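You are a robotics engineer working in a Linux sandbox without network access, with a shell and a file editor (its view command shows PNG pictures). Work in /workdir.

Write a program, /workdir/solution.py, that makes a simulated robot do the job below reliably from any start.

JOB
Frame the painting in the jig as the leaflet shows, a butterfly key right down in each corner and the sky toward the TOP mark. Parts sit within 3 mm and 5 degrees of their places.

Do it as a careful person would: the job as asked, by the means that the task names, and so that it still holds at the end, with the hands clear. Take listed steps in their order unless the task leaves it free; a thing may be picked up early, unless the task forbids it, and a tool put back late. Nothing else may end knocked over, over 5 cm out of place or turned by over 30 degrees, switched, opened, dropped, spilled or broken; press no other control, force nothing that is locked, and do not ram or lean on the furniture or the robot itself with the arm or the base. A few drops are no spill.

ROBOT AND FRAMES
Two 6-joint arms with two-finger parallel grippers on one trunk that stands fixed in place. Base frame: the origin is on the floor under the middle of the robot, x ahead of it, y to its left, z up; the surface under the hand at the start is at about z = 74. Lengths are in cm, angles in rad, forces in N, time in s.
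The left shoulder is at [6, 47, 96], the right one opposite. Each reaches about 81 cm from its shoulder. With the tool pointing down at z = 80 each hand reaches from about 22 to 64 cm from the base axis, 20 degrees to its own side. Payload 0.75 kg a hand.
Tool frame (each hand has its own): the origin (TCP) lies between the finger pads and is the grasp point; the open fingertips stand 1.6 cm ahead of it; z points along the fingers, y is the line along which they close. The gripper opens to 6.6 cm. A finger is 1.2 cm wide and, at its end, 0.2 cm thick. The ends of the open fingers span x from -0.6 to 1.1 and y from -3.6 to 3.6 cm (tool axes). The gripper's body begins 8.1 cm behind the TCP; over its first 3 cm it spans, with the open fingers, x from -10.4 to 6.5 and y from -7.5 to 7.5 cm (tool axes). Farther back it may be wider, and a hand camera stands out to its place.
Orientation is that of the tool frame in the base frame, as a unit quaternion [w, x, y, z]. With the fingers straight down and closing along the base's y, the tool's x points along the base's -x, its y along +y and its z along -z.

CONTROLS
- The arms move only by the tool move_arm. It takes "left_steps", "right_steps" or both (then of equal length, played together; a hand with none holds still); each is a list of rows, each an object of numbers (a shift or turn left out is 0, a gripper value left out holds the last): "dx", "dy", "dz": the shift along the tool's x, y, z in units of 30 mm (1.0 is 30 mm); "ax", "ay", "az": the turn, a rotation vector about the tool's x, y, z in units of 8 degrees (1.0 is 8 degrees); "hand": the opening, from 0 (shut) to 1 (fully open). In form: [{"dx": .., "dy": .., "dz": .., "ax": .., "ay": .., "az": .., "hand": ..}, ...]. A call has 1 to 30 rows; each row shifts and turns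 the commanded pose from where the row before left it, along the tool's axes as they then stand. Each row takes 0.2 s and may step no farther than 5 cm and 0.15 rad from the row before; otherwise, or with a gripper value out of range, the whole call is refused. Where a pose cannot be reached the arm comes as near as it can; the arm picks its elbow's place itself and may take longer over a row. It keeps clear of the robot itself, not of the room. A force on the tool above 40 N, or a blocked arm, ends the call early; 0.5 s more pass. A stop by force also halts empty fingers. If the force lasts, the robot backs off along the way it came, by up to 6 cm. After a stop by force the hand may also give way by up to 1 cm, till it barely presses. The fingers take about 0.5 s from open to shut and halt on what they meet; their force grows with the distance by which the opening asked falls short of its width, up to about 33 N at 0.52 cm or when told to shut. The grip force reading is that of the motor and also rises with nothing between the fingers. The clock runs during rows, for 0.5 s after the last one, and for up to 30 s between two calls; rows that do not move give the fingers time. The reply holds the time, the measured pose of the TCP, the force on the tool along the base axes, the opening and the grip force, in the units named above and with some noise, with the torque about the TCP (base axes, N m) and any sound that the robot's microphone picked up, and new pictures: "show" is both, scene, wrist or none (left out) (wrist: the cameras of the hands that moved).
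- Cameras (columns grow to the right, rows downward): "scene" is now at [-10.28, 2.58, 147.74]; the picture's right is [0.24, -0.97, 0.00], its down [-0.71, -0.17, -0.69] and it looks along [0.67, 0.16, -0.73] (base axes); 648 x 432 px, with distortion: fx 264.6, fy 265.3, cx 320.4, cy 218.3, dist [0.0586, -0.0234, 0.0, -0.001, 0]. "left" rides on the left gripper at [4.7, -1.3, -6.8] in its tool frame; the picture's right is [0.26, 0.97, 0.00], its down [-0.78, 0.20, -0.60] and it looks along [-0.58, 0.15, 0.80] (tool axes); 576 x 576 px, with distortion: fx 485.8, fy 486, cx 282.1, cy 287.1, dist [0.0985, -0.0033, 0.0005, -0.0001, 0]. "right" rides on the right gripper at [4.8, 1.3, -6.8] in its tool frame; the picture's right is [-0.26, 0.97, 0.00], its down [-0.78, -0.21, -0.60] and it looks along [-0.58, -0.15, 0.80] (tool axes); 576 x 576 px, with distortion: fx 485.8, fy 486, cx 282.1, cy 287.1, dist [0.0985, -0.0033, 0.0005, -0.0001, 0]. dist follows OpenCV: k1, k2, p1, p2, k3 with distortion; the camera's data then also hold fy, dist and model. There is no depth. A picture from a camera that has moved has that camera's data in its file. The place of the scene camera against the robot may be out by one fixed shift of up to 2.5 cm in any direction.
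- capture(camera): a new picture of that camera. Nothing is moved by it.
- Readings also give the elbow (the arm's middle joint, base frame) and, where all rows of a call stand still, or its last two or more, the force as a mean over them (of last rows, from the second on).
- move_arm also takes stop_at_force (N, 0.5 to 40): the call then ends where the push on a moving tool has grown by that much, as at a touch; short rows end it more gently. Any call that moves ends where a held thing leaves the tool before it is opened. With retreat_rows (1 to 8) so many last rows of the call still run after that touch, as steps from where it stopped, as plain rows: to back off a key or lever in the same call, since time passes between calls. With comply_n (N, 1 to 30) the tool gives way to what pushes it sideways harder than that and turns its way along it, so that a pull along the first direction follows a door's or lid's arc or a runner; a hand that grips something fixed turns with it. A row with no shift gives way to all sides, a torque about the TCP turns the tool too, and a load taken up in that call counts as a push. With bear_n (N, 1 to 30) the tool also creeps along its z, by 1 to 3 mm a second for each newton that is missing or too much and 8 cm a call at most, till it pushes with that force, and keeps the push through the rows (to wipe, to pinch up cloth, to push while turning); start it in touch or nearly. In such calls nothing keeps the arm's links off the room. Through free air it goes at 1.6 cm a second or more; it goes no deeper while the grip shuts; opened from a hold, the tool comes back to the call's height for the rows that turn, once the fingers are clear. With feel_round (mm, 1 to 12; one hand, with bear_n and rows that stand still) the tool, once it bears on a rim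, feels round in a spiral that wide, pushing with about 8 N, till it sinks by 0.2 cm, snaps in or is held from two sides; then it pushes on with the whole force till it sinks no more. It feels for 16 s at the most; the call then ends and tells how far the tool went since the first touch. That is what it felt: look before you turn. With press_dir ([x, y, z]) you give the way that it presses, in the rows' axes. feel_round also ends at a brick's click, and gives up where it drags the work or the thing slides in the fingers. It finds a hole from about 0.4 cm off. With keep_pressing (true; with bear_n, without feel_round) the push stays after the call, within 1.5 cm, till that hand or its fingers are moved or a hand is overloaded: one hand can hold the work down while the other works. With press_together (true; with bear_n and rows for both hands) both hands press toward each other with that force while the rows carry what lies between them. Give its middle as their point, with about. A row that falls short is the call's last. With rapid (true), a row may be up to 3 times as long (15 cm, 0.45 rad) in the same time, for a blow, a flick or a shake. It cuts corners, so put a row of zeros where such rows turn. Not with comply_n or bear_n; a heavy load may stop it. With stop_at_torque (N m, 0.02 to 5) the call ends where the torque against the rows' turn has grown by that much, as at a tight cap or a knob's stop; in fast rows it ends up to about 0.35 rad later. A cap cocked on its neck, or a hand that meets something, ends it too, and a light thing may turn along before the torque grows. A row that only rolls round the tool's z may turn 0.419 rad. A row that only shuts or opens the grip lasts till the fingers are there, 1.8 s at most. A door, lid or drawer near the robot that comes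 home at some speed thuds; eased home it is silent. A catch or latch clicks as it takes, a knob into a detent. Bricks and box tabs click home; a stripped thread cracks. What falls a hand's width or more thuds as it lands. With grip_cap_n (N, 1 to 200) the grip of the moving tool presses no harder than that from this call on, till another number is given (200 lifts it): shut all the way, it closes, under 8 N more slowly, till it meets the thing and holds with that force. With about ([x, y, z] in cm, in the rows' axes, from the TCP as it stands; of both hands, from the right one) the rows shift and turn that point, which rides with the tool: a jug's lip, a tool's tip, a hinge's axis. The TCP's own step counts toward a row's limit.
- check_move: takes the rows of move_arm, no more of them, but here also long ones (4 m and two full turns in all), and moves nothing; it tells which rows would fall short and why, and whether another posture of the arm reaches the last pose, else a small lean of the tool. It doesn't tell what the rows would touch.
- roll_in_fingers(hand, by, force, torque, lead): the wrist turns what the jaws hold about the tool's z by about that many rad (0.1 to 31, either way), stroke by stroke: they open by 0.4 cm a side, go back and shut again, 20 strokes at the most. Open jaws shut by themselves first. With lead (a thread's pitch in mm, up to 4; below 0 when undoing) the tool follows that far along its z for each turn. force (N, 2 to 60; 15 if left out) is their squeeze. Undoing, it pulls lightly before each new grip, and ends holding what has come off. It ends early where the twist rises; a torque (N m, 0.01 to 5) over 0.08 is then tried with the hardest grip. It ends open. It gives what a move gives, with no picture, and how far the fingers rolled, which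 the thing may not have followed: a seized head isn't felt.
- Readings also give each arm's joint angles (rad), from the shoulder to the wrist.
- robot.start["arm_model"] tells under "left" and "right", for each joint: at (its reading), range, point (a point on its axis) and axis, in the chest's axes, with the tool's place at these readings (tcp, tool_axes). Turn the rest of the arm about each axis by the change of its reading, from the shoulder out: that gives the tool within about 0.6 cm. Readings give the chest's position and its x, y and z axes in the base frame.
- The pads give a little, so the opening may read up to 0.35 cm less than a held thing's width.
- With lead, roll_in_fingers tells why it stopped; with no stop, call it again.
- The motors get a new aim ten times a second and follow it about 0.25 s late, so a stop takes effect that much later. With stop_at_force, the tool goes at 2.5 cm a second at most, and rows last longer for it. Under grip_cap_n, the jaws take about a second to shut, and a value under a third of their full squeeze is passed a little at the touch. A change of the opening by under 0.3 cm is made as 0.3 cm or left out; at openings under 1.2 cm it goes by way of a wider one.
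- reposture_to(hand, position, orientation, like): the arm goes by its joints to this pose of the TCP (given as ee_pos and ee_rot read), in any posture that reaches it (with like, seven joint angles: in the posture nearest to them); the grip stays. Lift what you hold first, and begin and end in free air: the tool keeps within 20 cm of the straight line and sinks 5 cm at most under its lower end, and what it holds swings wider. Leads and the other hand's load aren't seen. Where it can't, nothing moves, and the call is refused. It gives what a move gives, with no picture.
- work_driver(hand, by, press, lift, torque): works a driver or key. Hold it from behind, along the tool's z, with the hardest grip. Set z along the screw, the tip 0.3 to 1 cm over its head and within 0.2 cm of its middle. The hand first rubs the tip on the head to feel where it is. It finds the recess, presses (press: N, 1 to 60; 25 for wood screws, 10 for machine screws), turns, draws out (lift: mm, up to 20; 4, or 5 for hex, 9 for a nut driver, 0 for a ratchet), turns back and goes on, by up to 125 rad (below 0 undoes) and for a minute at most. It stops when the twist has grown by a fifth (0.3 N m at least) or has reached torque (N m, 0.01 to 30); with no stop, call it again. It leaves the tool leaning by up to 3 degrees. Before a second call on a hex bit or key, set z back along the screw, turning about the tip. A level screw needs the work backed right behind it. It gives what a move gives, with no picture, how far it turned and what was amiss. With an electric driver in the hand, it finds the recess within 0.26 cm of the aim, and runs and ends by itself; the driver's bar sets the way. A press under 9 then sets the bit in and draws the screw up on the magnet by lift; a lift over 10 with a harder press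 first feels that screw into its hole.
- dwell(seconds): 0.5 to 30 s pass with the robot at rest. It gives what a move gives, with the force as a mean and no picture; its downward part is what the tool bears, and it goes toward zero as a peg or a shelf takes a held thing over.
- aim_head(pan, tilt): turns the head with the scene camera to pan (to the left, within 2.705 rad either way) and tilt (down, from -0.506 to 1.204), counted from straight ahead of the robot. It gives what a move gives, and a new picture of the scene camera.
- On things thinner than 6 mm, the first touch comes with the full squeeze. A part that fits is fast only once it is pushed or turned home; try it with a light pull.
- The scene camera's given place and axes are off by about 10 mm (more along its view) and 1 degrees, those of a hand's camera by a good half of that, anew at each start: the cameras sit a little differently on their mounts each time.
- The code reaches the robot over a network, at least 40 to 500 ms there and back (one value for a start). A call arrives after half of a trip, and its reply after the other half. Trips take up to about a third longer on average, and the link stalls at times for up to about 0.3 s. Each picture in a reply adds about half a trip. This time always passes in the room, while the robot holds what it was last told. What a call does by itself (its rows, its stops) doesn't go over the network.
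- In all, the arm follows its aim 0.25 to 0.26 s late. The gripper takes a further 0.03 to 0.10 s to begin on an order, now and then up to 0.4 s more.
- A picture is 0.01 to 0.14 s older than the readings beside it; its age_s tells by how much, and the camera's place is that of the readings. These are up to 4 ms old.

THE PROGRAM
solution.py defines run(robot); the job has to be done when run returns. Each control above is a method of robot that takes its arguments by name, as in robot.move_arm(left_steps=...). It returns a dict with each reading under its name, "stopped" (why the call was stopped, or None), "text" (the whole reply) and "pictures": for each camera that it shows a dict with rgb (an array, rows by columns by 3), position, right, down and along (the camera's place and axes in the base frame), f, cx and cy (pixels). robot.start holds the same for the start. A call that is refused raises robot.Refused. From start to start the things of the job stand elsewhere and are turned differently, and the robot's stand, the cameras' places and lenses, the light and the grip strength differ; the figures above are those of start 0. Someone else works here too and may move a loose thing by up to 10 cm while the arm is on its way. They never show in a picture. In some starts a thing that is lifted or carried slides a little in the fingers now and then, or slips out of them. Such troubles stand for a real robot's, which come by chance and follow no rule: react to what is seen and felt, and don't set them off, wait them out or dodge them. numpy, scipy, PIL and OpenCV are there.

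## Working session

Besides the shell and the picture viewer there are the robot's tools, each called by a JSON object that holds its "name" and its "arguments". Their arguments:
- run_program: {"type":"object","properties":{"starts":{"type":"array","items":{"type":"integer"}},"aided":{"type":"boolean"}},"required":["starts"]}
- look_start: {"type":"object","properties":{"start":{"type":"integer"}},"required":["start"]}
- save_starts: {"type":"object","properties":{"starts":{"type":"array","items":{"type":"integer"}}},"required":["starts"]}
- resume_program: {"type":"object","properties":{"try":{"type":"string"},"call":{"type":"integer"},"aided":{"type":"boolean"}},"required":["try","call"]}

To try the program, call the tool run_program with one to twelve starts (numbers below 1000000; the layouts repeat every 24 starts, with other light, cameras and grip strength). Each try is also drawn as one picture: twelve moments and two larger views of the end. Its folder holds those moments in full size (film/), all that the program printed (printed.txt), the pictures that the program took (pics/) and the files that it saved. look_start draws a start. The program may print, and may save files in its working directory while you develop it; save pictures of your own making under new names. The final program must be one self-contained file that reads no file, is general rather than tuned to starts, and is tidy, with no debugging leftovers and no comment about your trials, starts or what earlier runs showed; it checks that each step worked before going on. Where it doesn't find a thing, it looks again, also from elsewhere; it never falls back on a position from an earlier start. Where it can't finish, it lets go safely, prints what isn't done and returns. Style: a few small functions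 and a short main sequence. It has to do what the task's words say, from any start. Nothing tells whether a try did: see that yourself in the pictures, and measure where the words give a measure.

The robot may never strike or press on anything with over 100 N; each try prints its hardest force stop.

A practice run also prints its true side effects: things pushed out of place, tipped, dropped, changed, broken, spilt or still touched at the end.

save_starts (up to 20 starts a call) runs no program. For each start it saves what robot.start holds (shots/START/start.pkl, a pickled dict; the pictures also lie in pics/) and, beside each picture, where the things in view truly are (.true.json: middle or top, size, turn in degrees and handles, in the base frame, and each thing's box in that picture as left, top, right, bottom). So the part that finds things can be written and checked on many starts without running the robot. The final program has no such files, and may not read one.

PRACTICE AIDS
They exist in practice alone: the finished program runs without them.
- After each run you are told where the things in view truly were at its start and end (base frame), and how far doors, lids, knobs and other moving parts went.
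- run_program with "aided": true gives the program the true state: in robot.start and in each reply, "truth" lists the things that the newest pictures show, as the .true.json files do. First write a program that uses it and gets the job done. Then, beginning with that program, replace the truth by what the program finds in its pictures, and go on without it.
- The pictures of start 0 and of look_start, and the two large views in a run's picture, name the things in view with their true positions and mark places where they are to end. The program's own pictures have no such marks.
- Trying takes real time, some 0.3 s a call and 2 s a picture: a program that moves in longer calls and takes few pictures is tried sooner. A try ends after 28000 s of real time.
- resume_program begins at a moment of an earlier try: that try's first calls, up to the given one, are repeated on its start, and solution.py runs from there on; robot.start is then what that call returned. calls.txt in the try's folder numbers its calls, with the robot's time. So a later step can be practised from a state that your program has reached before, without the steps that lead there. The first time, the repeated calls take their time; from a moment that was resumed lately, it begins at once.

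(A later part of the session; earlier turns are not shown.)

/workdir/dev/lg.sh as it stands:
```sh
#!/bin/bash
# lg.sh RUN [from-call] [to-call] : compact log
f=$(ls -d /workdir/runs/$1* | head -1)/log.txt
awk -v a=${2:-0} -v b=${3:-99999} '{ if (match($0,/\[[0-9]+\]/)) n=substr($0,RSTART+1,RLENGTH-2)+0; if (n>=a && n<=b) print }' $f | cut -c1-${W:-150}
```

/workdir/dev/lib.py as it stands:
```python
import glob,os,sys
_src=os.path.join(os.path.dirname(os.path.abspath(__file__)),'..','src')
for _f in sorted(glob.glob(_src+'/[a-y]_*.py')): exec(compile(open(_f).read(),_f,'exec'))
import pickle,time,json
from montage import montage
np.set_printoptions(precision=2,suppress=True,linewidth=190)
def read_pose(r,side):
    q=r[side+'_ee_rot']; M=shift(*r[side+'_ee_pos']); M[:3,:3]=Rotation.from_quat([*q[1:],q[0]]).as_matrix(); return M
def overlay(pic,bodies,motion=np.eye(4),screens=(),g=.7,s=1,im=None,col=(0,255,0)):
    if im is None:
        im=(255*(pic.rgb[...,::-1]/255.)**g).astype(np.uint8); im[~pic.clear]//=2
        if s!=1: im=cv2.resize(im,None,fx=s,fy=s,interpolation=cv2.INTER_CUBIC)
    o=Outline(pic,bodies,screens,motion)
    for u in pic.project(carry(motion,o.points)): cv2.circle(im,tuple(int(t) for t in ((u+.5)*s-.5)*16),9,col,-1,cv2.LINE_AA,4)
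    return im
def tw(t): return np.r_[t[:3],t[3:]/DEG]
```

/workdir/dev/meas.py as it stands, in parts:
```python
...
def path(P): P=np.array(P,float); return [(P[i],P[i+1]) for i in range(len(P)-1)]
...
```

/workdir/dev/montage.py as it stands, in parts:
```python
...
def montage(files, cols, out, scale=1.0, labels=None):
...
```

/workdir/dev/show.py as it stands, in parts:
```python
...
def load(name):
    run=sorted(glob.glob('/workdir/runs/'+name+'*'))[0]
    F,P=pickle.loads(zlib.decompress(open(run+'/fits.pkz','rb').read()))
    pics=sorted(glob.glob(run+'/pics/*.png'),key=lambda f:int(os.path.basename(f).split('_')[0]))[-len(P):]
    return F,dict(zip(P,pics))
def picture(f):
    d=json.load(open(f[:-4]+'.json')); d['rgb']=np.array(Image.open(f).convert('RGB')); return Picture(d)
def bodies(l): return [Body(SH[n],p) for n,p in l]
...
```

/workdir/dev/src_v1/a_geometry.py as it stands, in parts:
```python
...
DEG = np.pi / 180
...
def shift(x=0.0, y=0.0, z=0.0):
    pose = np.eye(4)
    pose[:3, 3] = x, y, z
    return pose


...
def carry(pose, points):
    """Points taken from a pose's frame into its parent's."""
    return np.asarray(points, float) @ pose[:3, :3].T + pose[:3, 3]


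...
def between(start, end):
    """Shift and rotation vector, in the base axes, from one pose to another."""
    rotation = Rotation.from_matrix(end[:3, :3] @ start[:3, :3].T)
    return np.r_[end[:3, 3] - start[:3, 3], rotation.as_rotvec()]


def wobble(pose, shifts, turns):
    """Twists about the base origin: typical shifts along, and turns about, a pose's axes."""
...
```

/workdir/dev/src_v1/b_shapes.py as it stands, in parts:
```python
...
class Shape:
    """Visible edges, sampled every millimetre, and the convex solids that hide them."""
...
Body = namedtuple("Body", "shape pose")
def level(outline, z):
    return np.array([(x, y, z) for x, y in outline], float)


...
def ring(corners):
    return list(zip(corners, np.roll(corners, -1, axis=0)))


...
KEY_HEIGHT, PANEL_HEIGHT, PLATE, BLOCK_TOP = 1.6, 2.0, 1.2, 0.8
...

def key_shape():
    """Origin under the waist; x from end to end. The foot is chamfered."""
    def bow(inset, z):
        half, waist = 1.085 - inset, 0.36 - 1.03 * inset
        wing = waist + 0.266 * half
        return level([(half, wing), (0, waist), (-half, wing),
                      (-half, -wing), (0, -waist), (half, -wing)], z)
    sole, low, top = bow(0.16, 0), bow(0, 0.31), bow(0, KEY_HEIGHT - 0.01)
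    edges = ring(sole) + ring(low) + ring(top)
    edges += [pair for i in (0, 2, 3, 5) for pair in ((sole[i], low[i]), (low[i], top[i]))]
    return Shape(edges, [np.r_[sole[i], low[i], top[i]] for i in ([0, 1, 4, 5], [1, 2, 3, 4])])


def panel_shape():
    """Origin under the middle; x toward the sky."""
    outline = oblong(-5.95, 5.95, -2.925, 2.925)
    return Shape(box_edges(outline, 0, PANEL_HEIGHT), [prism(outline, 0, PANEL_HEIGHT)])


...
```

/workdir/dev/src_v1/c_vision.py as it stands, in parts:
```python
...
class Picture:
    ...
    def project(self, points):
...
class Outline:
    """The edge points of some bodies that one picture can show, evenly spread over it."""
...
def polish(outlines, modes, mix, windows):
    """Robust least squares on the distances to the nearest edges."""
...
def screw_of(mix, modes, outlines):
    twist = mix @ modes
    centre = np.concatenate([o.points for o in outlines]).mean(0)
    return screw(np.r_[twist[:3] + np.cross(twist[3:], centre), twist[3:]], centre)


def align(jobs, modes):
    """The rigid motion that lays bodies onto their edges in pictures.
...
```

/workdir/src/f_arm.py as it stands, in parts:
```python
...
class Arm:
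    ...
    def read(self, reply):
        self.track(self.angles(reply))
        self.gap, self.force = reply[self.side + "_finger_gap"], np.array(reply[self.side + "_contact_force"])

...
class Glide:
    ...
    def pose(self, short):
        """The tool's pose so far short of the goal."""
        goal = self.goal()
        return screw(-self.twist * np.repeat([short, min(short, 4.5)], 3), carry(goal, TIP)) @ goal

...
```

View /workdir/dev/m.png

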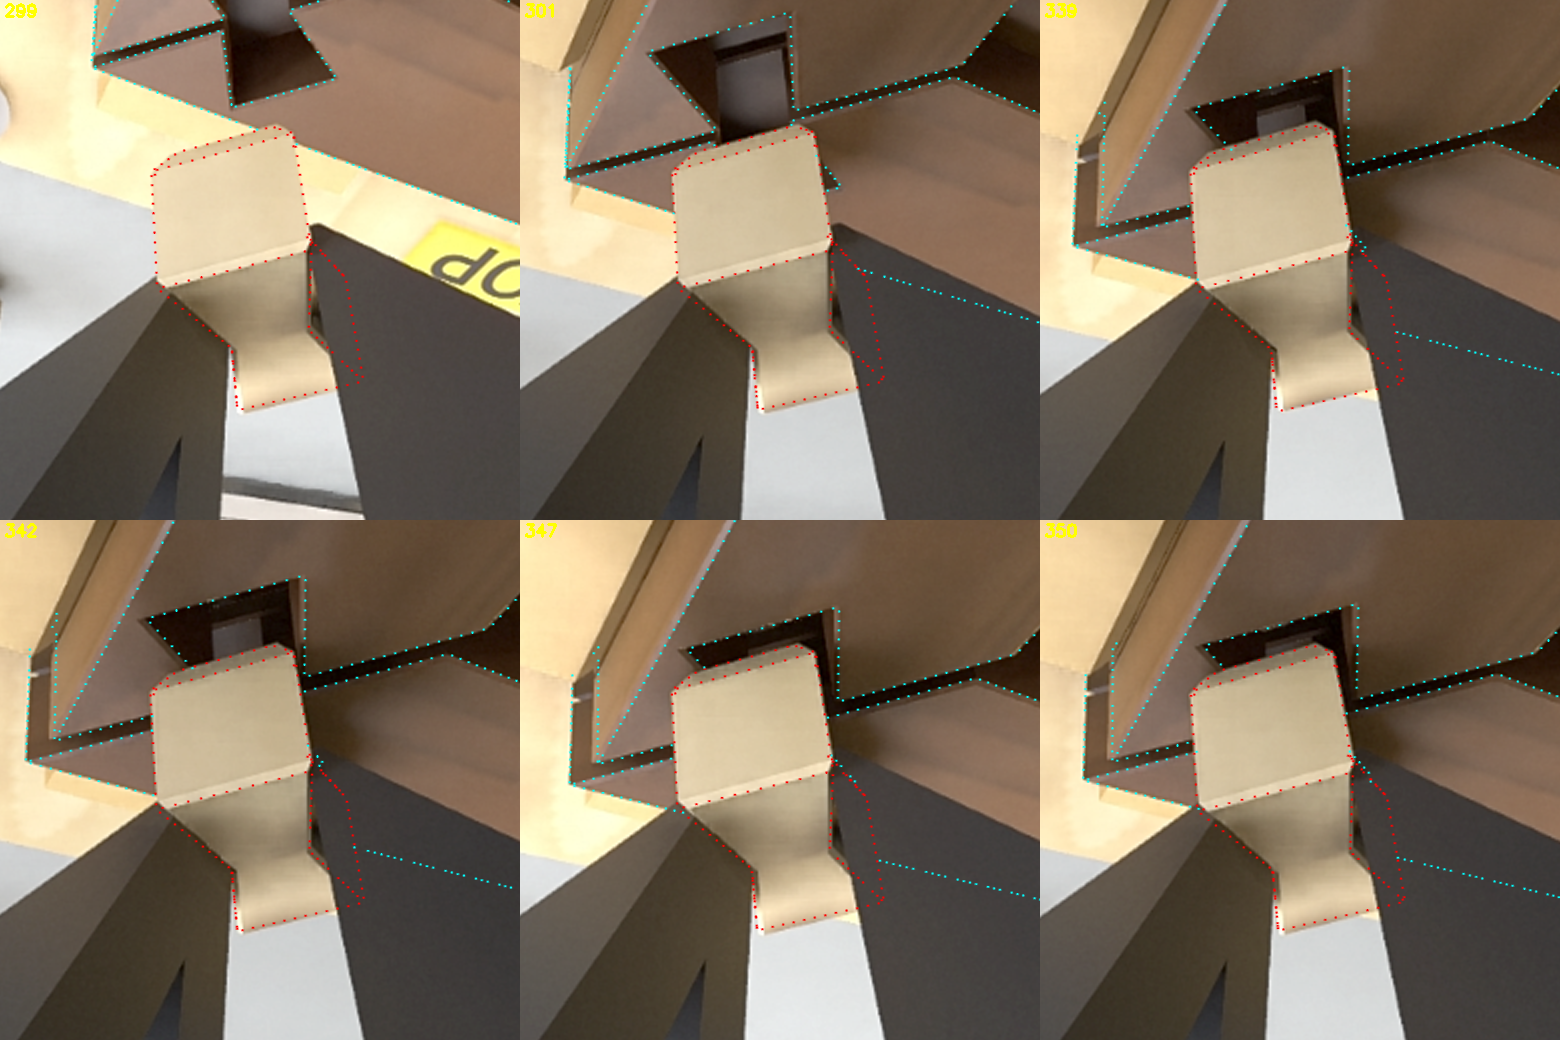

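```bash
cd /workdir; ls runs/022_start12/pics | head -8; ls runs/022_start12/pics/*.true.json 2>/dev/null | wc -l; python3 dev/show.py 022 291 297 309 c=110 s=3 w=K cols=3 o=K; W=330 dev/lg.sh 022 286 300 | grep -v "spot\|align R" | cut -c1-130
```

```text
317_left.json
317_left.png
319_left.json
319_left.png
321_right.json
321_right.png
324_right.json
324_right.png
0
  [286] =align JRRRR pic286 s0.00 n0 d[0. 0. 0.] r[0. 0. 0.]
    [286] =align K pic286 s0.31 n75 d[-0.65 -0.   -0.02] r[ 0.1  0.  -4.6]
    [286] =align K pic286 s0.20 n77 d[-0.3   0.83  0.  ] r[0.  0.  3.4]
    [286] =align K pic286 s0.69 n75 d[0.15 0.48 0.02] r[0.1 0.1 9.3]
    [286] =align K pic286 s0.69 n75 d[0.15 0.48 0.02] r[  0.1   0.1 -20.2]
    [286] =align K pic286 s0.22 n78 d[-0.46  0.66  0.01] r[  0.    0.1 -14.7]
    [286] =align K pic286 s0.32 n75 d[ 0.42 -0.39 -0.03] r[ 0.1 -0.1 -3. ]
    [286] =stands_out True in 0.99 (0.35) out 0.00
  [286] =check_part True (49.55 -18.92 74.00 y69.8 t0.0)
    [286] =align K pic286 s0.29 n71 d[1.04 0.22 0.01] r[  0.    0.  -16.1]
    [286] =align K pic286 s0.74 n69 d[ 0.18 -0.11 -0.01] r[ 0.1  0.1 29.6]
    [286] =align K pic286 s0.73 n70 d[ 0.18 -0.11 -0.01] r[ 0.1  0.1 -0.3]
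    [286] =align K pic286 s0.74 n69 d[ 0.18 -0.11  0.  ] r[  0.1   0.1 -30.2]
    [286] =align K pic286 s0.28 n71 d[ 0.25 -1.06  0.01] r[-0.1 -0.1 15. ]
    [286] =align K pic286 s0.31 n73 d[ 0.24 -1.02 -0.  ] r[ -0.   -0.1 -12.4]
    [286] =stands_out True in 0.17 (0.05) out 0.04
  [286] =check_part True (52.58 -26.51 74.00 y59.5 t0.0)
[286] =inspect b?[ 33.2 -25.2] k?[47.  52.4] s?[ 35.2 -13.2] k[ 49.5 -18.9] k[ 52.6 -26.5]
[286] inspect [47.  52.4 74.7]
[286] =inspect b?[ 33.2 -25.2] k?[47.  52.4] s?[ 35.2 -13.2] k[ 49.5 -18.9] k[ 52.6 -26.5]
[286] pick right key (49.55 -18.92 74.00 y69.8 t0.0) tilt 20 x 0.1 w 1.0
  [287] =route r q[ 0.42  0.45  1.79  0.42  0.68 -1.04] miss [ -4.  -5.   2.  13.   6. -17.]
  [288] =align JRRRR pic288 s0.69 n391 d[ 0.26 -0.25 -0.02] r[ 0.1 -0.4 -0.2]
    [288] =align K pic288 s0.65 n93 d[-0.15 -0.02  0.05] r[-0.   0.   0.3]
    [288] =stands_out True in 0.71 (0.28) out 0.07
  [288] =check_part True (49.41 -18.93 74.00 y70.0 t0.0)
  [290] =to r 4.0 off [ 0.17 -0.2  -0.24] [-0.5 -0.2 -0.1] F[-3. -2.  1.]
  [291] =align JRRRR pic291 s0.71 n394 d[ 0.01 -0.11  0.03] r[-0.  0. -0.]
    [291] =align K pic291 s0.66 n120 d[-0.01 -0.01  0.05] r[-0.  -0.  -0.1]
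    [291] =stands_out True in 0.98 (0.34) out 0.09
  [291] =check_part True (49.40 -18.92 74.00 y69.9 t0.0)
  [293] =to r 1.4 off [-0.05  0.03 -0.  ] [ 0.2  0.  -0.1] F[-3. -3.  1.]
  [293] on r 1.4 off [-0.05  0.03 -0.  ] [ 0.2  0.  -0.1] F[-3. -3.  1.]
  [294] =on r 0.0 off [-0.05 -0.05 -0.02] [ 0.1 -0.1 -0.1] F[-3. -3.  1.]
  [295] =fingers_to 0.00 -> 1.03
[297] =align K pic297 s0.61 n71 d[-0.01  0.04  0.11] r[-2.1  0.5  1.2]
[297] =align JRRRR pic297 s0.00 n0 d[0. 0. 0.] r[0. 0. 0.]
[298] =route r q[ 0.87  0.87  1.01 -0.08  0.88  0.22] miss [-6. -3.  1. 10. -3. -7.]
[299] =align K pic299 s0.63 n63 d[0.04 0.02 0.04] r[-2.3  1.8  0.1]
[299] =align JRRRR pic299 s0.56 n806 d[ 0.11  0.25 -0.08] r[-0.4 -0.4 -0.4]
[300] =to r 2.1 off [-0.09  0.19 -0.28] [-0.1 -0.1  0.1] F[0. 2. 2.]
```

View /workdir/dev/m.png

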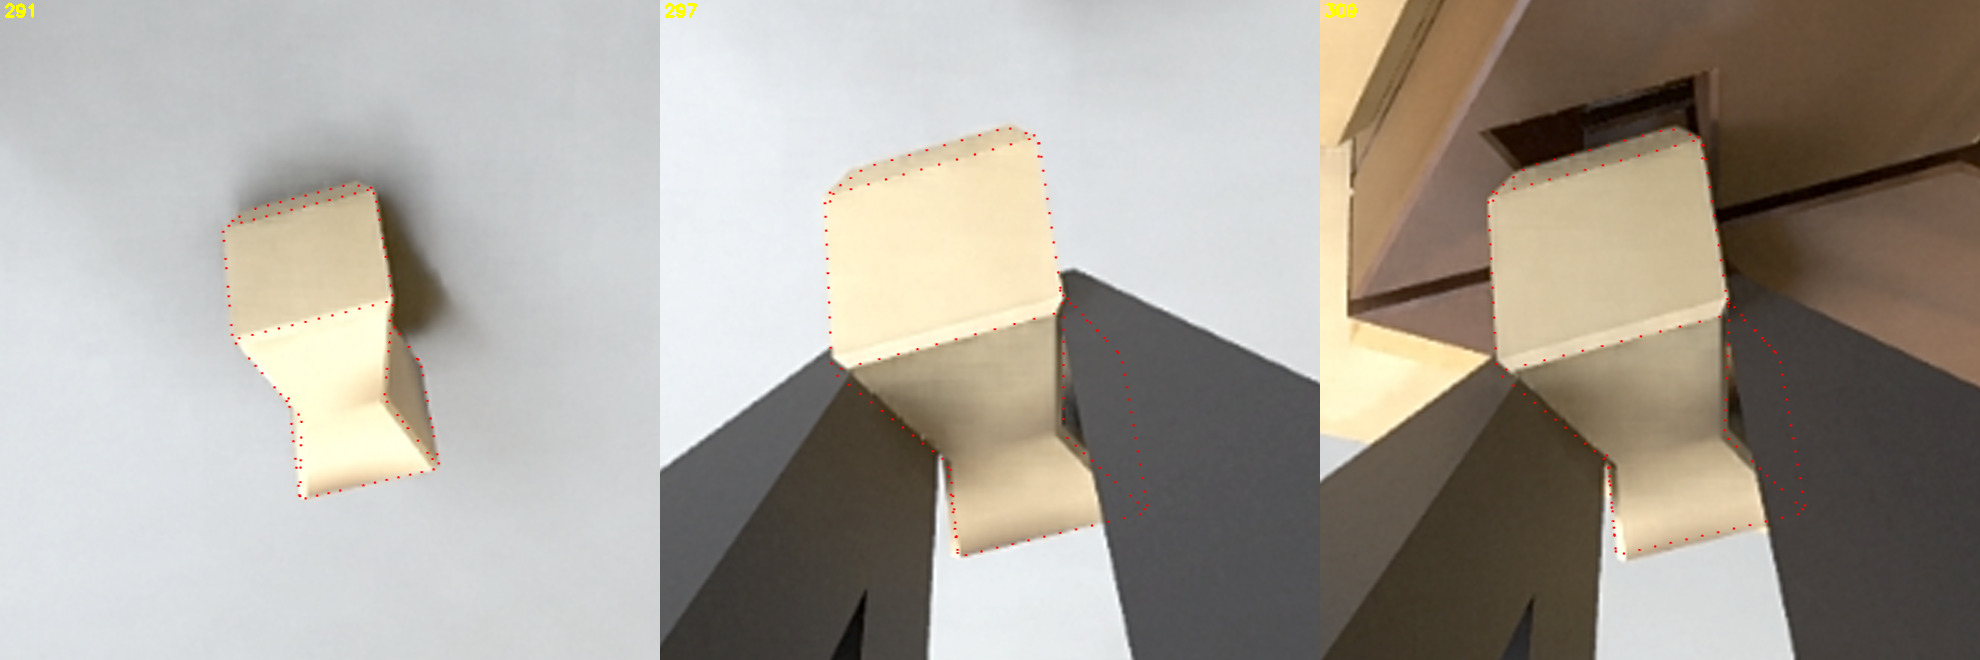

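```bash
cd /workdir; cat > dev/t_keyshape.py <<'E'
import sys; sys.path.insert(0,'/workdir/dev')
from show import *
def kshape(half=1.085,waist=.36,slope=.266,fi=.16,fh=.31,bi=.06,bh=.06,H=1.6):
    def bow(inset,z):
        h,w=half-inset,waist-1.03*inset; wing=w+slope*h
        return level([(h,wing),(0,w),(-h,wing),(-h,-wing),(0,-w),(h,-wing)],z)
    L=[bow(fi,0),bow(0,fh),bow(0,H-bh),bow(bi,H)]
    edges=sum((ring(l) for l in L),[])+[(a[i],b[i]) for i in (0,2,3,5) for a,b in zip(L,L[1:])]
    return Shape(edges,[np.concatenate([l[i] for l in L]) for i in ([0,1,4,5],[1,2,3,4])])
data=[]
for run in ('015','016','017','018','019','020','021','022'):
    try: F,files=load(run)
    except Exception as e: print(run,e); continue
    last=None
    for f in F:
        if [n for n,_ in f[3]]==['K'] and f[6][1]>0.58:
            P=f[6][0]@f[3][0][1]; rel=inv(f[1])@P
            if norm(rel[:3,3])<17 and all(norm(rel[:3,3]-d[3][:3,3])>0.25 or abs(rel[:3,:3]-d[3][:3,:3]).max()>0.08 for d in data) and not (P[2,3]>75.5 and norm(rel[:3,3])>11):
                pic=picture(files[f[0]]); pic.pose=f[1]; pic.clear=np.unpackbits(f[7]).reshape(pic.clear.shape)>0
                data.append((pic,P,(run,f[0]),rel))
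print(len(data),[(d[2],round(norm(d[3][:3,3]),1)) for d in data])
def ev(p,verbose=False):
    K=kshape(**p); tot=[]
    for pic,P,tag,rel in data:
        held=P[2,3]>74.5
        modes=wobble(P@shift(z=.8),[.2,.2,.2] if held else [.2,.2,.2],np.array([4,4,4] if held else [.4,.4,3])*DEG)
        o=[Outline(pic,[Body(K,P)],[],np.eye(4))]
        mix,score,_=polish(o,modes,np.zeros(6),(3,2,2,1.5,1.5)); tot.append(score)
        if verbose: print(tag,'held' if held else '',round(score,2),tw(between(P,screw_of(mix,modes,o)@P)))
    return np.mean(tot)
if __name__=='__main__':
    p=dict(half=1.085,waist=.36,slope=.266,fi=.16,fh=.31,bi=.06,bh=.06)
    best=ev(p); print(best)
    for step in (.02,.02,.01,.01,.005):
        for k in p:
            for sgn in (1,-1):
                while True:
                    q=dict(p); q[k]+=sgn*step; s=ev(q)
                    if s>best+2e-4: p,best=q,s
                    else: break
        print(step,round(best,4),{k:round(v,3) for k,v in p.items()})
    ev(p,True)
E
time python3 dev/t_keyshape.py
```

```text
27 [(('015', 286), np.float64(13.6)), (('015', 302), np.float64(9.6)), (('015', 395), np.float64(15.8)), (('015', 402), np.float64(13.2)), (('015', 418), np.float64(10.0)), (('015', 438), np.float64(16.0)), (('015', 440), np.float64(13.1)), (('015', 451), np.float64(10.1)), (('015', 467), np.float64(16.3)), (('015', 504), np.float64(16.7)), (('015', 508), np.float64(12.9)), (('015', 513), np.float64(16.1)), (('015', 520), np.float64(12.9)), (('015', 574), np.float64(9.8)), (('015', 594), np.float64(16.0)), (('015', 600), np.float64(13.2)), (('021', 291), np.float64(13.5)), (('021', 369), np.float64(13.5)), (('021', 471), np.float64(12.9)), (('021', 488), np.float64(15.8)), (('021', 501), np.float64(10.3)), (('021', 508), np.float64(12.5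)), (('021', 527), np.float64(16.6)), (('021', 530), np.float64(13.6)), (('021', 548), np.float64(13.5)), (('021', 565), np.float64(16.9)), (('021', 567), np.float64(13.6))]
0.5736795947537291
0.02 0.6763 {'half': 1.105, 'waist': 0.38, 'slope': 0.246, 'fi': 0.14, 'fh': 0.31, 'bi': 0.02, 'bh': 0.06}
0.02 0.6763 {'half': 1.105, 'waist': 0.38, 'slope': 0.246, 'fi': 0.14, 'fh': 0.31, 'bi': 0.02, 'bh': 0.06}
0.01 0.6839 {'half': 1.105, 'waist': 0.38, 'slope': 0.246, 'fi': 0.14, 'fh': 0.3, 'bi': 0.03, 'bh': 0.07}
0.01 0.6963 {'half': 1.095, 'waist': 0.38, 'slope': 0.246, 'fi': 0.13, 'fh': 0.3, 'bi': 0.03, 'bh': 0.1}
0.005 0.7021 {'half': 1.095, 'waist': 0.38, 'slope': 0.246, 'fi': 0.13, 'fh': 0.3, 'bi': 0.035, 'bh': 0.105}
('015', 286)  0.72 [ 0.    0.01  0.03 -0.24  0.12 -0.07]
('015', 302) held 0.61 [ 0.05  0.05 -0.03  0.09 -0.95 -0.04]
('015', 395)  0.71 [-0.02 -0.02  0.    0.07 -0.02  0.32]
('015', 402)  0.67 [-0.02 -0.02 -0.01  0.16 -0.03  0.32]
('015', 418) held 0.77 [-0.04 -0.01  0.02 -1.23  1.65 -0.54]
('015', 438)  0.7 [ 0.01  0.02  0.01 -0.04  0.1   0.27]
('015', 440)  0.72 [ 0.02  0.02 -0.   -0.02  0.28  0.13]
('015', 451) held 0.82 [ 0.01  0.01  0.06  1.85 -0.39 -0.13]
('015', 467)  0.73 [-0.02  0.03 -0.02  0.03 -0.04  0.07]
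('015', 504)  0.67 [-0.03  0.07  0.21  0.15  0.04  0.  ]
('015', 508)  0.7 [ 0.01 -0.01  0.01  0.34  0.03  0.27]
('015', 513)  0.65 [-0.05  0.03 -0.14  0.02 -0.07  0.66]
('015', 520)  0.63 [-0.06  0.05 -0.22 -0.02 -0.2   0.72]
('015', 574) held 0.74 [-0.   -0.01  0.02 -1.36 -0.51  0.05]
('015', 594)  0.7 [ 0.    0.    0.06  0.12  0.02 -0.  ]
('015', 600)  0.75 [ 0.01 -0.01  0.05  0.21  0.09  0.41]
('021', 291)  0.65 [-0.   -0.01  0.05 -0.19  0.11  0.02]
('021', 369)  0.7 [ 0.03 -0.   -0.    0.14  0.05 -0.08]
('021', 471)  0.73 [0.01 0.01 0.03 0.01 0.11 0.19]
('021', 488)  0.74 [-0.01 -0.    0.04  0.11 -0.07  0.02]
('021', 501) held 0.67 [ 0.01 -0.01  0.06 -1.51 -0.61  0.06]
('021', 508)  0.72 [-0.   -0.01  0.04  0.22 -0.19  0.12]
('021', 527)  0.68 [-0.01  0.    0.07  0.21  0.02  0.02]
('021', 530)  0.72 [-0.01 -0.01  0.03  0.32  0.04 -0.09]
('021', 548)  0.71 [ 0.01  0.02  0.   -0.02  0.11 -0.25]
('021', 565)  0.69 [-0.02  0.04  0.18  0.01  0.09 -0.06]
('021', 567)  0.65 [-0.02  0.05  0.18  0.12  0.1   0.24]
real	0m10.272s
user	0m10.248s
sys	0m0.208s
```

```bash
cd /workdir; cat > dev/t_ks2.py <<'E'
from t_keyshape import *
for p0 in (dict(half=1.1,waist=.375,slope=.25,fi=.15,fh=.3,bi=.05,bh=.1),dict(half=1.1,waist=.39,slope=.24,fi=.12,fh=.3,bi=.04,bh=.08)):
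    p=dict(p0); best=ev(p); print(best)
    for step in (.01,.01,.005,.005):
        for k in p:
            for sgn in (1,-1):
                while True:
                    q=dict(p); q[k]+=sgn*step; s=ev(q)
                    if s>best+2e-4: p,best=q,s
                    else: break
    print(step,round(best,4),{k:round(v,3) for k,v in p.items()})
K=kshape(**p); ims=[]
for pic,P,tag,rel in data:
    if P[2,3]>74.5 or tag in (('021',291),):
        modes=wobble(P@shift(z=.8),[.2,.2,.2],np.array([4,4,4])*DEG); o=[Outline(pic,[Body(K,P)],[],np.eye(4))]
        mix,score,_=polish(o,modes,np.zeros(6),(3,2,2,1.5,1.5)); M=screw_of(mix,modes,o)
        s=3; im=overlay(pic,[Body(K,P)],M,s=s,col=(0,0,255),g=1.3); u,v=np.clip(pic.project(carry(M@P,[0,0,.8])),85,576-85)
        ims.append(im[int((v-85)*s):int((v-85)*s)+510,int((u-85)*s):int((u-85)*s)+510])
montage(ims,3,'/workdir/dev/m.png',1.0,list(range(len(ims))))
E
cd dev; python3 t_ks2.py | tail -4
```

```text
0.6563124062248078
0.005 0.6971 {'half': 1.1, 'waist': 0.39, 'slope': 0.24, 'fi': 0.13, 'fh': 0.295, 'bi': 0.04, 'bh': 0.09}
0.6911368358082067
0.005 0.6971 {'half': 1.1, 'waist': 0.39, 'slope': 0.24, 'fi': 0.13, 'fh': 0.295, 'bi': 0.04, 'bh': 0.09}
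```

View /workdir/dev/m.png

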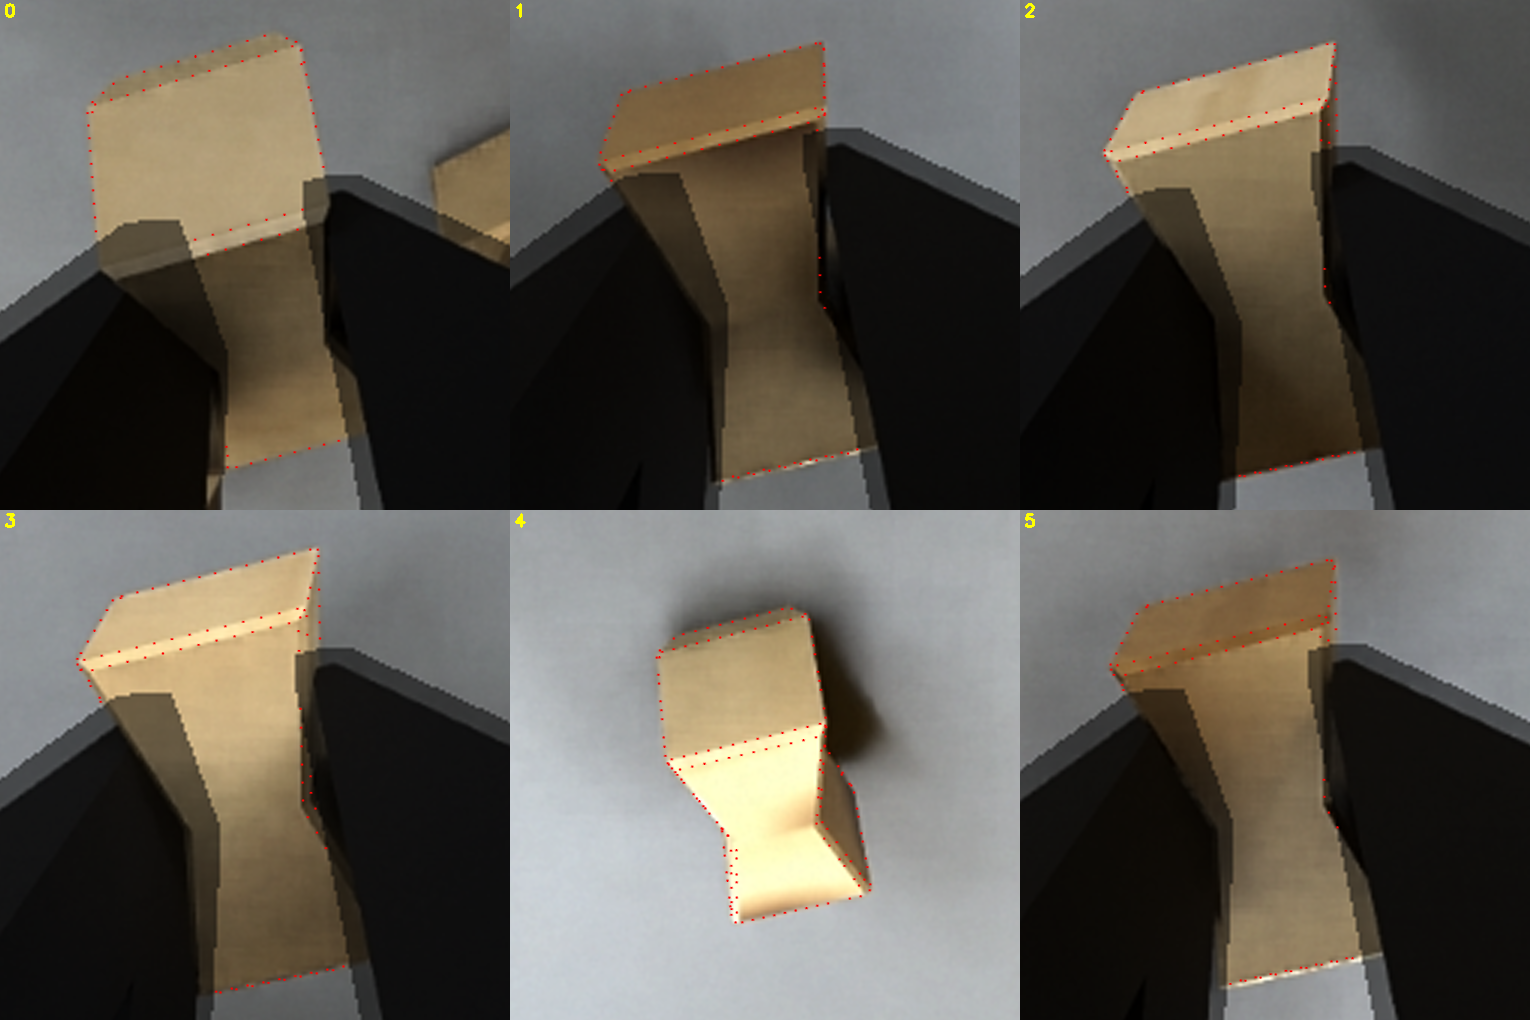

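```bash
cd /workdir; grep -H "STOP\|SOUND" runs/*/log.txt | grep -v "####" | cut -c1-200 | head -30; grep -n "pick\|put \|STOP\|TROUBLE" runs/014_start12/log.txt | cut -c1-120 | head -40
```

```text
runs/014_start12/log.txt:    [159] STOP stopped in row 8 (left hand): the held thing left the tool; the commanded pose is now the measured one clock: 251.1|left_ee_pos: [31.54, 33.15, 83.2]|left_ee_ro
runs/022_start12/log.txt:[392] STOP stopped in row 3 (right hand): it sank and bears again, or is held from two sides; the commanded pose is now the measured one clock: 631.8|left_ee_pos: [25.74, 50.1
runs/022_start12/log.txt:[407] STOP stopped in row 3 (right hand): it sank and bears again, or is held from two sides; the commanded pose is now the measured one clock: 656.4|left_ee_pos: [25.74, 50.1
119:[29] pick left rail (31.72 22.24 74.00 y7.1 t0.0) tilt -10 x -0.1 w 3.0
132:[48] put top rail (50.34 7.48 75.20 y89.5 t0.0)
155:[81] pick left rail (48.58 31.87 74.00 y-124.1 t0.0) tilt -10 x -0.1 w 3.0
169:[102] put bottom rail (32.24 7.63 75.20 y-90.5 t0.0)
196:[140] pick left rail (31.38 32.55 74.00 y14.0 t0.0) tilt -10 x -0.1 w 3.0
209:[157] put left rail (41.37 16.61 75.20 y179.5 t0.0)
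212:    [159] STOP stopped in row 8 (left hand): the held thing left the tool; the commanded pose is now the measured on
213:    [160] TROUBLE the left arm was stopped: stopped in row 8 (left hand): the held thing left the tool; the commande
214:  [160] TROUBLE the left arm was stopped: stopped in row 8 (left hand): the held thing left the tool; the commanded 
226:[162] pick left rail (31.32 32.33 74.00 y3.9 t0.0) tilt -10 x -0.1 w 3.0
239:[182] put left rail (41.37 16.61 75.20 y179.5 t0.0)
272:[225] pick left rail (37.90 44.77 74.00 y4.5 t0.0) tilt 0 x -4.6 w 3.0
285:[238] put right rail (41.22 -1.49 75.20 y-0.5 t0.0)
401:  [282] TROUBLE no hand gets a view of that spot
403:  [282] TROUBLE no hand gets a view of that spot
405:  [282] TROUBLE no hand gets a view of that spot
407:  [282] TROUBLE no hand gets a view of that spot
409:  [282] TROUBLE no hand gets a view of that spot
411:  [282] TROUBLE no hand gets a view of that spot
413:  [282] TROUBLE no hand gets a view of that spot
415:  [282] TROUBLE no hand gets a view of that spot
```

```bash
cd /workdir; python3 - <<'E'
import re
p='src/b_shapes.py'; s=open(p).read()
a=s.index('def key_shape'); b=s.index('def panel_shape')
s=s[:a]+'''def key_shape():
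    """Origin under the waist; x from end to end. The foot is chamfered, the top bevelled."""
    def bow(inset, z):
        half, waist = 1.1 - inset, 0.385 - 1.03 * inset
        wing = waist + 0.243 * half
        return level([(half, wing), (0, waist), (-half, wing),
                      (-half, -wing), (0, -waist), (half, -wing)], z)
    bows = np.array([bow(0.13, 0), bow(0, 0.3), bow(0, KEY_HEIGHT - 0.09), bow(0.04, KEY_HEIGHT)])
    edges = [edge for corners in bows for edge in ring(corners)]
    edges += [edge for i in (0, 2, 3, 5) for edge in zip(bows[:, i], bows[1:, i])]
    return Shape(edges, [bows[:, half].reshape(-1, 3) for half in ([0, 1, 4, 5], [1, 2, 3, 4])])


'''+s[b:]
open(p,'w').write(s)
E
cat > dev/t_keyscore.py <<'E'
import sys; sys.path.insert(0,'/workdir/dev')
from show import *
out=[]
for run in sys.argv[1:]:
    try: F,files=load(run)
    except Exception as e: continue
    groups={}
    for f in F:
        if [n for n,_ in f[3]]==['K'] and f[3][0][1][2,3]<74.3 and len(f[5])==9:
            groups.setdefault((f[0],*f[3][0][1][:2,3].round(1)),[]).append(f)
    for key,fs in groups.items():
        pic=picture(files[key[0]]); pic.pose=fs[0][1]; pic.clear=np.unpackbits(fs[0][7]).reshape(pic.clear.shape)>0
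        old=max(f[6][1] for f in fs)
        best=max((align([(pic,bodies(f[3]),bodies(f[4]))],f[5]) for f in sorted(fs,key=lambda f:-f[6][1])[:3]),key=lambda f:f.score)
        out.append((round(best.score,2),round(old,2),best.count,run,*[float(k) for k in key],round(norm(pic.pose[:3,3]-fs[0][3][0][1][:3,3]))))
for o in sorted(out): print(*o,end=' | ')
E
time python3 dev/t_keyscore.py 015 021 007_start1 007_start2 007_start3 2>&1 | fold -w 220
```

```text
0.17 0.21 129 015 510.0 49.3 -32.2 23 | 0.28 0.26 144 015 280.0 39.8 -11.6 22 | 0.35 0.37 142 021 284.0 40.6 -16.6 21 | 0.36 0.35 142 021 284.0 41.2 -14.2 21 | 0.39 0.43 95 015 510.0 39.5 -23.4 23 | 0.58 0.57 61 015 510.
0 41.3 -16.2 22 | 0.59 0.61 183 015 520.0 27.0 -1.9 13 | 0.6 0.72 119 021 284.0 49.4 -18.8 20 | 0.6 0.72 153 015 513.0 27.0 -2.0 16 | 0.62 0.7 120 015 278.0 53.4 -8.0 20 | 0.63 0.73 116 021 286.0 52.4 -26.4 20 | 0.64 0.6
2 184 021 567.0 43.1 24.0 14 | 0.64 0.66 150 015 504.0 49.0 -20.0 17 | 0.64 0.67 134 021 288.0 49.6 -18.9 18 | 0.64 0.73 135 021 282.0 58.0 -2.8 21 | 0.65 0.64 156 021 506.0 55.0 -20.0 16 | 0.66 0.65 156 021 527.0 27.0 2
.0 17 | 0.67 0.72 183 015 402.0 49.6 -18.9 13 | 0.68 0.64 165 021 291.0 49.4 -18.9 14 | 0.68 0.67 127 021 367.0 45.1 -6.0 18 | 0.68 0.69 150 021 565.0 43.0 24.0 17 | 0.68 0.7 155 015 594.0 43.0 -8.0 16 | 0.68 0.71 150 02
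1 546.0 27.0 0.0 17 | 0.68 0.76 121 015 280.0 49.2 -19.2 19 | 0.68 0.78 154 021 469.0 52.6 -26.5 16 | 0.69 0.63 181 021 530.0 27.1 2.2 14 | 0.69 0.65 186 015 508.0 48.9 -20.2 13 | 0.69 0.72 119 021 286.0 49.4 -19.4 21 | 
0.7 0.73 182 021 548.0 27.0 -0.1 13 | 0.7 0.74 124 015 282.0 49.2 -19.4 21 | 0.7 0.75 133 015 278.0 58.4 -2.4 22 | 0.7 0.78 156 015 395.0 49.4 -18.8 16 | 0.71 0.68 183 015 440.0 52.5 -26.5 13 | 0.71 0.74 112 015 280.0 53
.2 -8.0 23 | 0.71 0.78 116 015 510.0 48.7 -20.0 20 | 0.71 0.78 158 021 488.0 49.0 -12.0 16 | 0.72 0.74 185 021 471.0 52.7 -26.5 13 | 0.72 0.77 154 015 438.0 52.4 -26.4 16 | 0.72 0.78 186 021 490.0 49.2 -12.0 13 | 0.72 0.
82 182 015 559.0 48.8 -20.2 13 | 0.72 0.85 151 015 555.0 49.0 -20.1 16 | 0.73 0.63 189 021 508.0 55.1 -19.9 13 | 0.73 0.65 170 021 369.0 45.1 -6.0 13 | 0.73 0.78 149 015 467.0 49.0 -8.0 16 | 0.74 0.7 183 015 600.0 43.1 -
7.8 13 | 0.74 0.71 169 015 286.0 53.6 -7.5 14 | 0.74 0.73 136 015 284.0 53.5 -7.4 17 | 0.74 0.8 183 015 471.0 49.1 -7.9 13 | 0.75 0.82 116 015 282.0 52.2 -26.6 20 | 
real	0m12.348s
user	0m23.:00s
sys	0m0.276s
```

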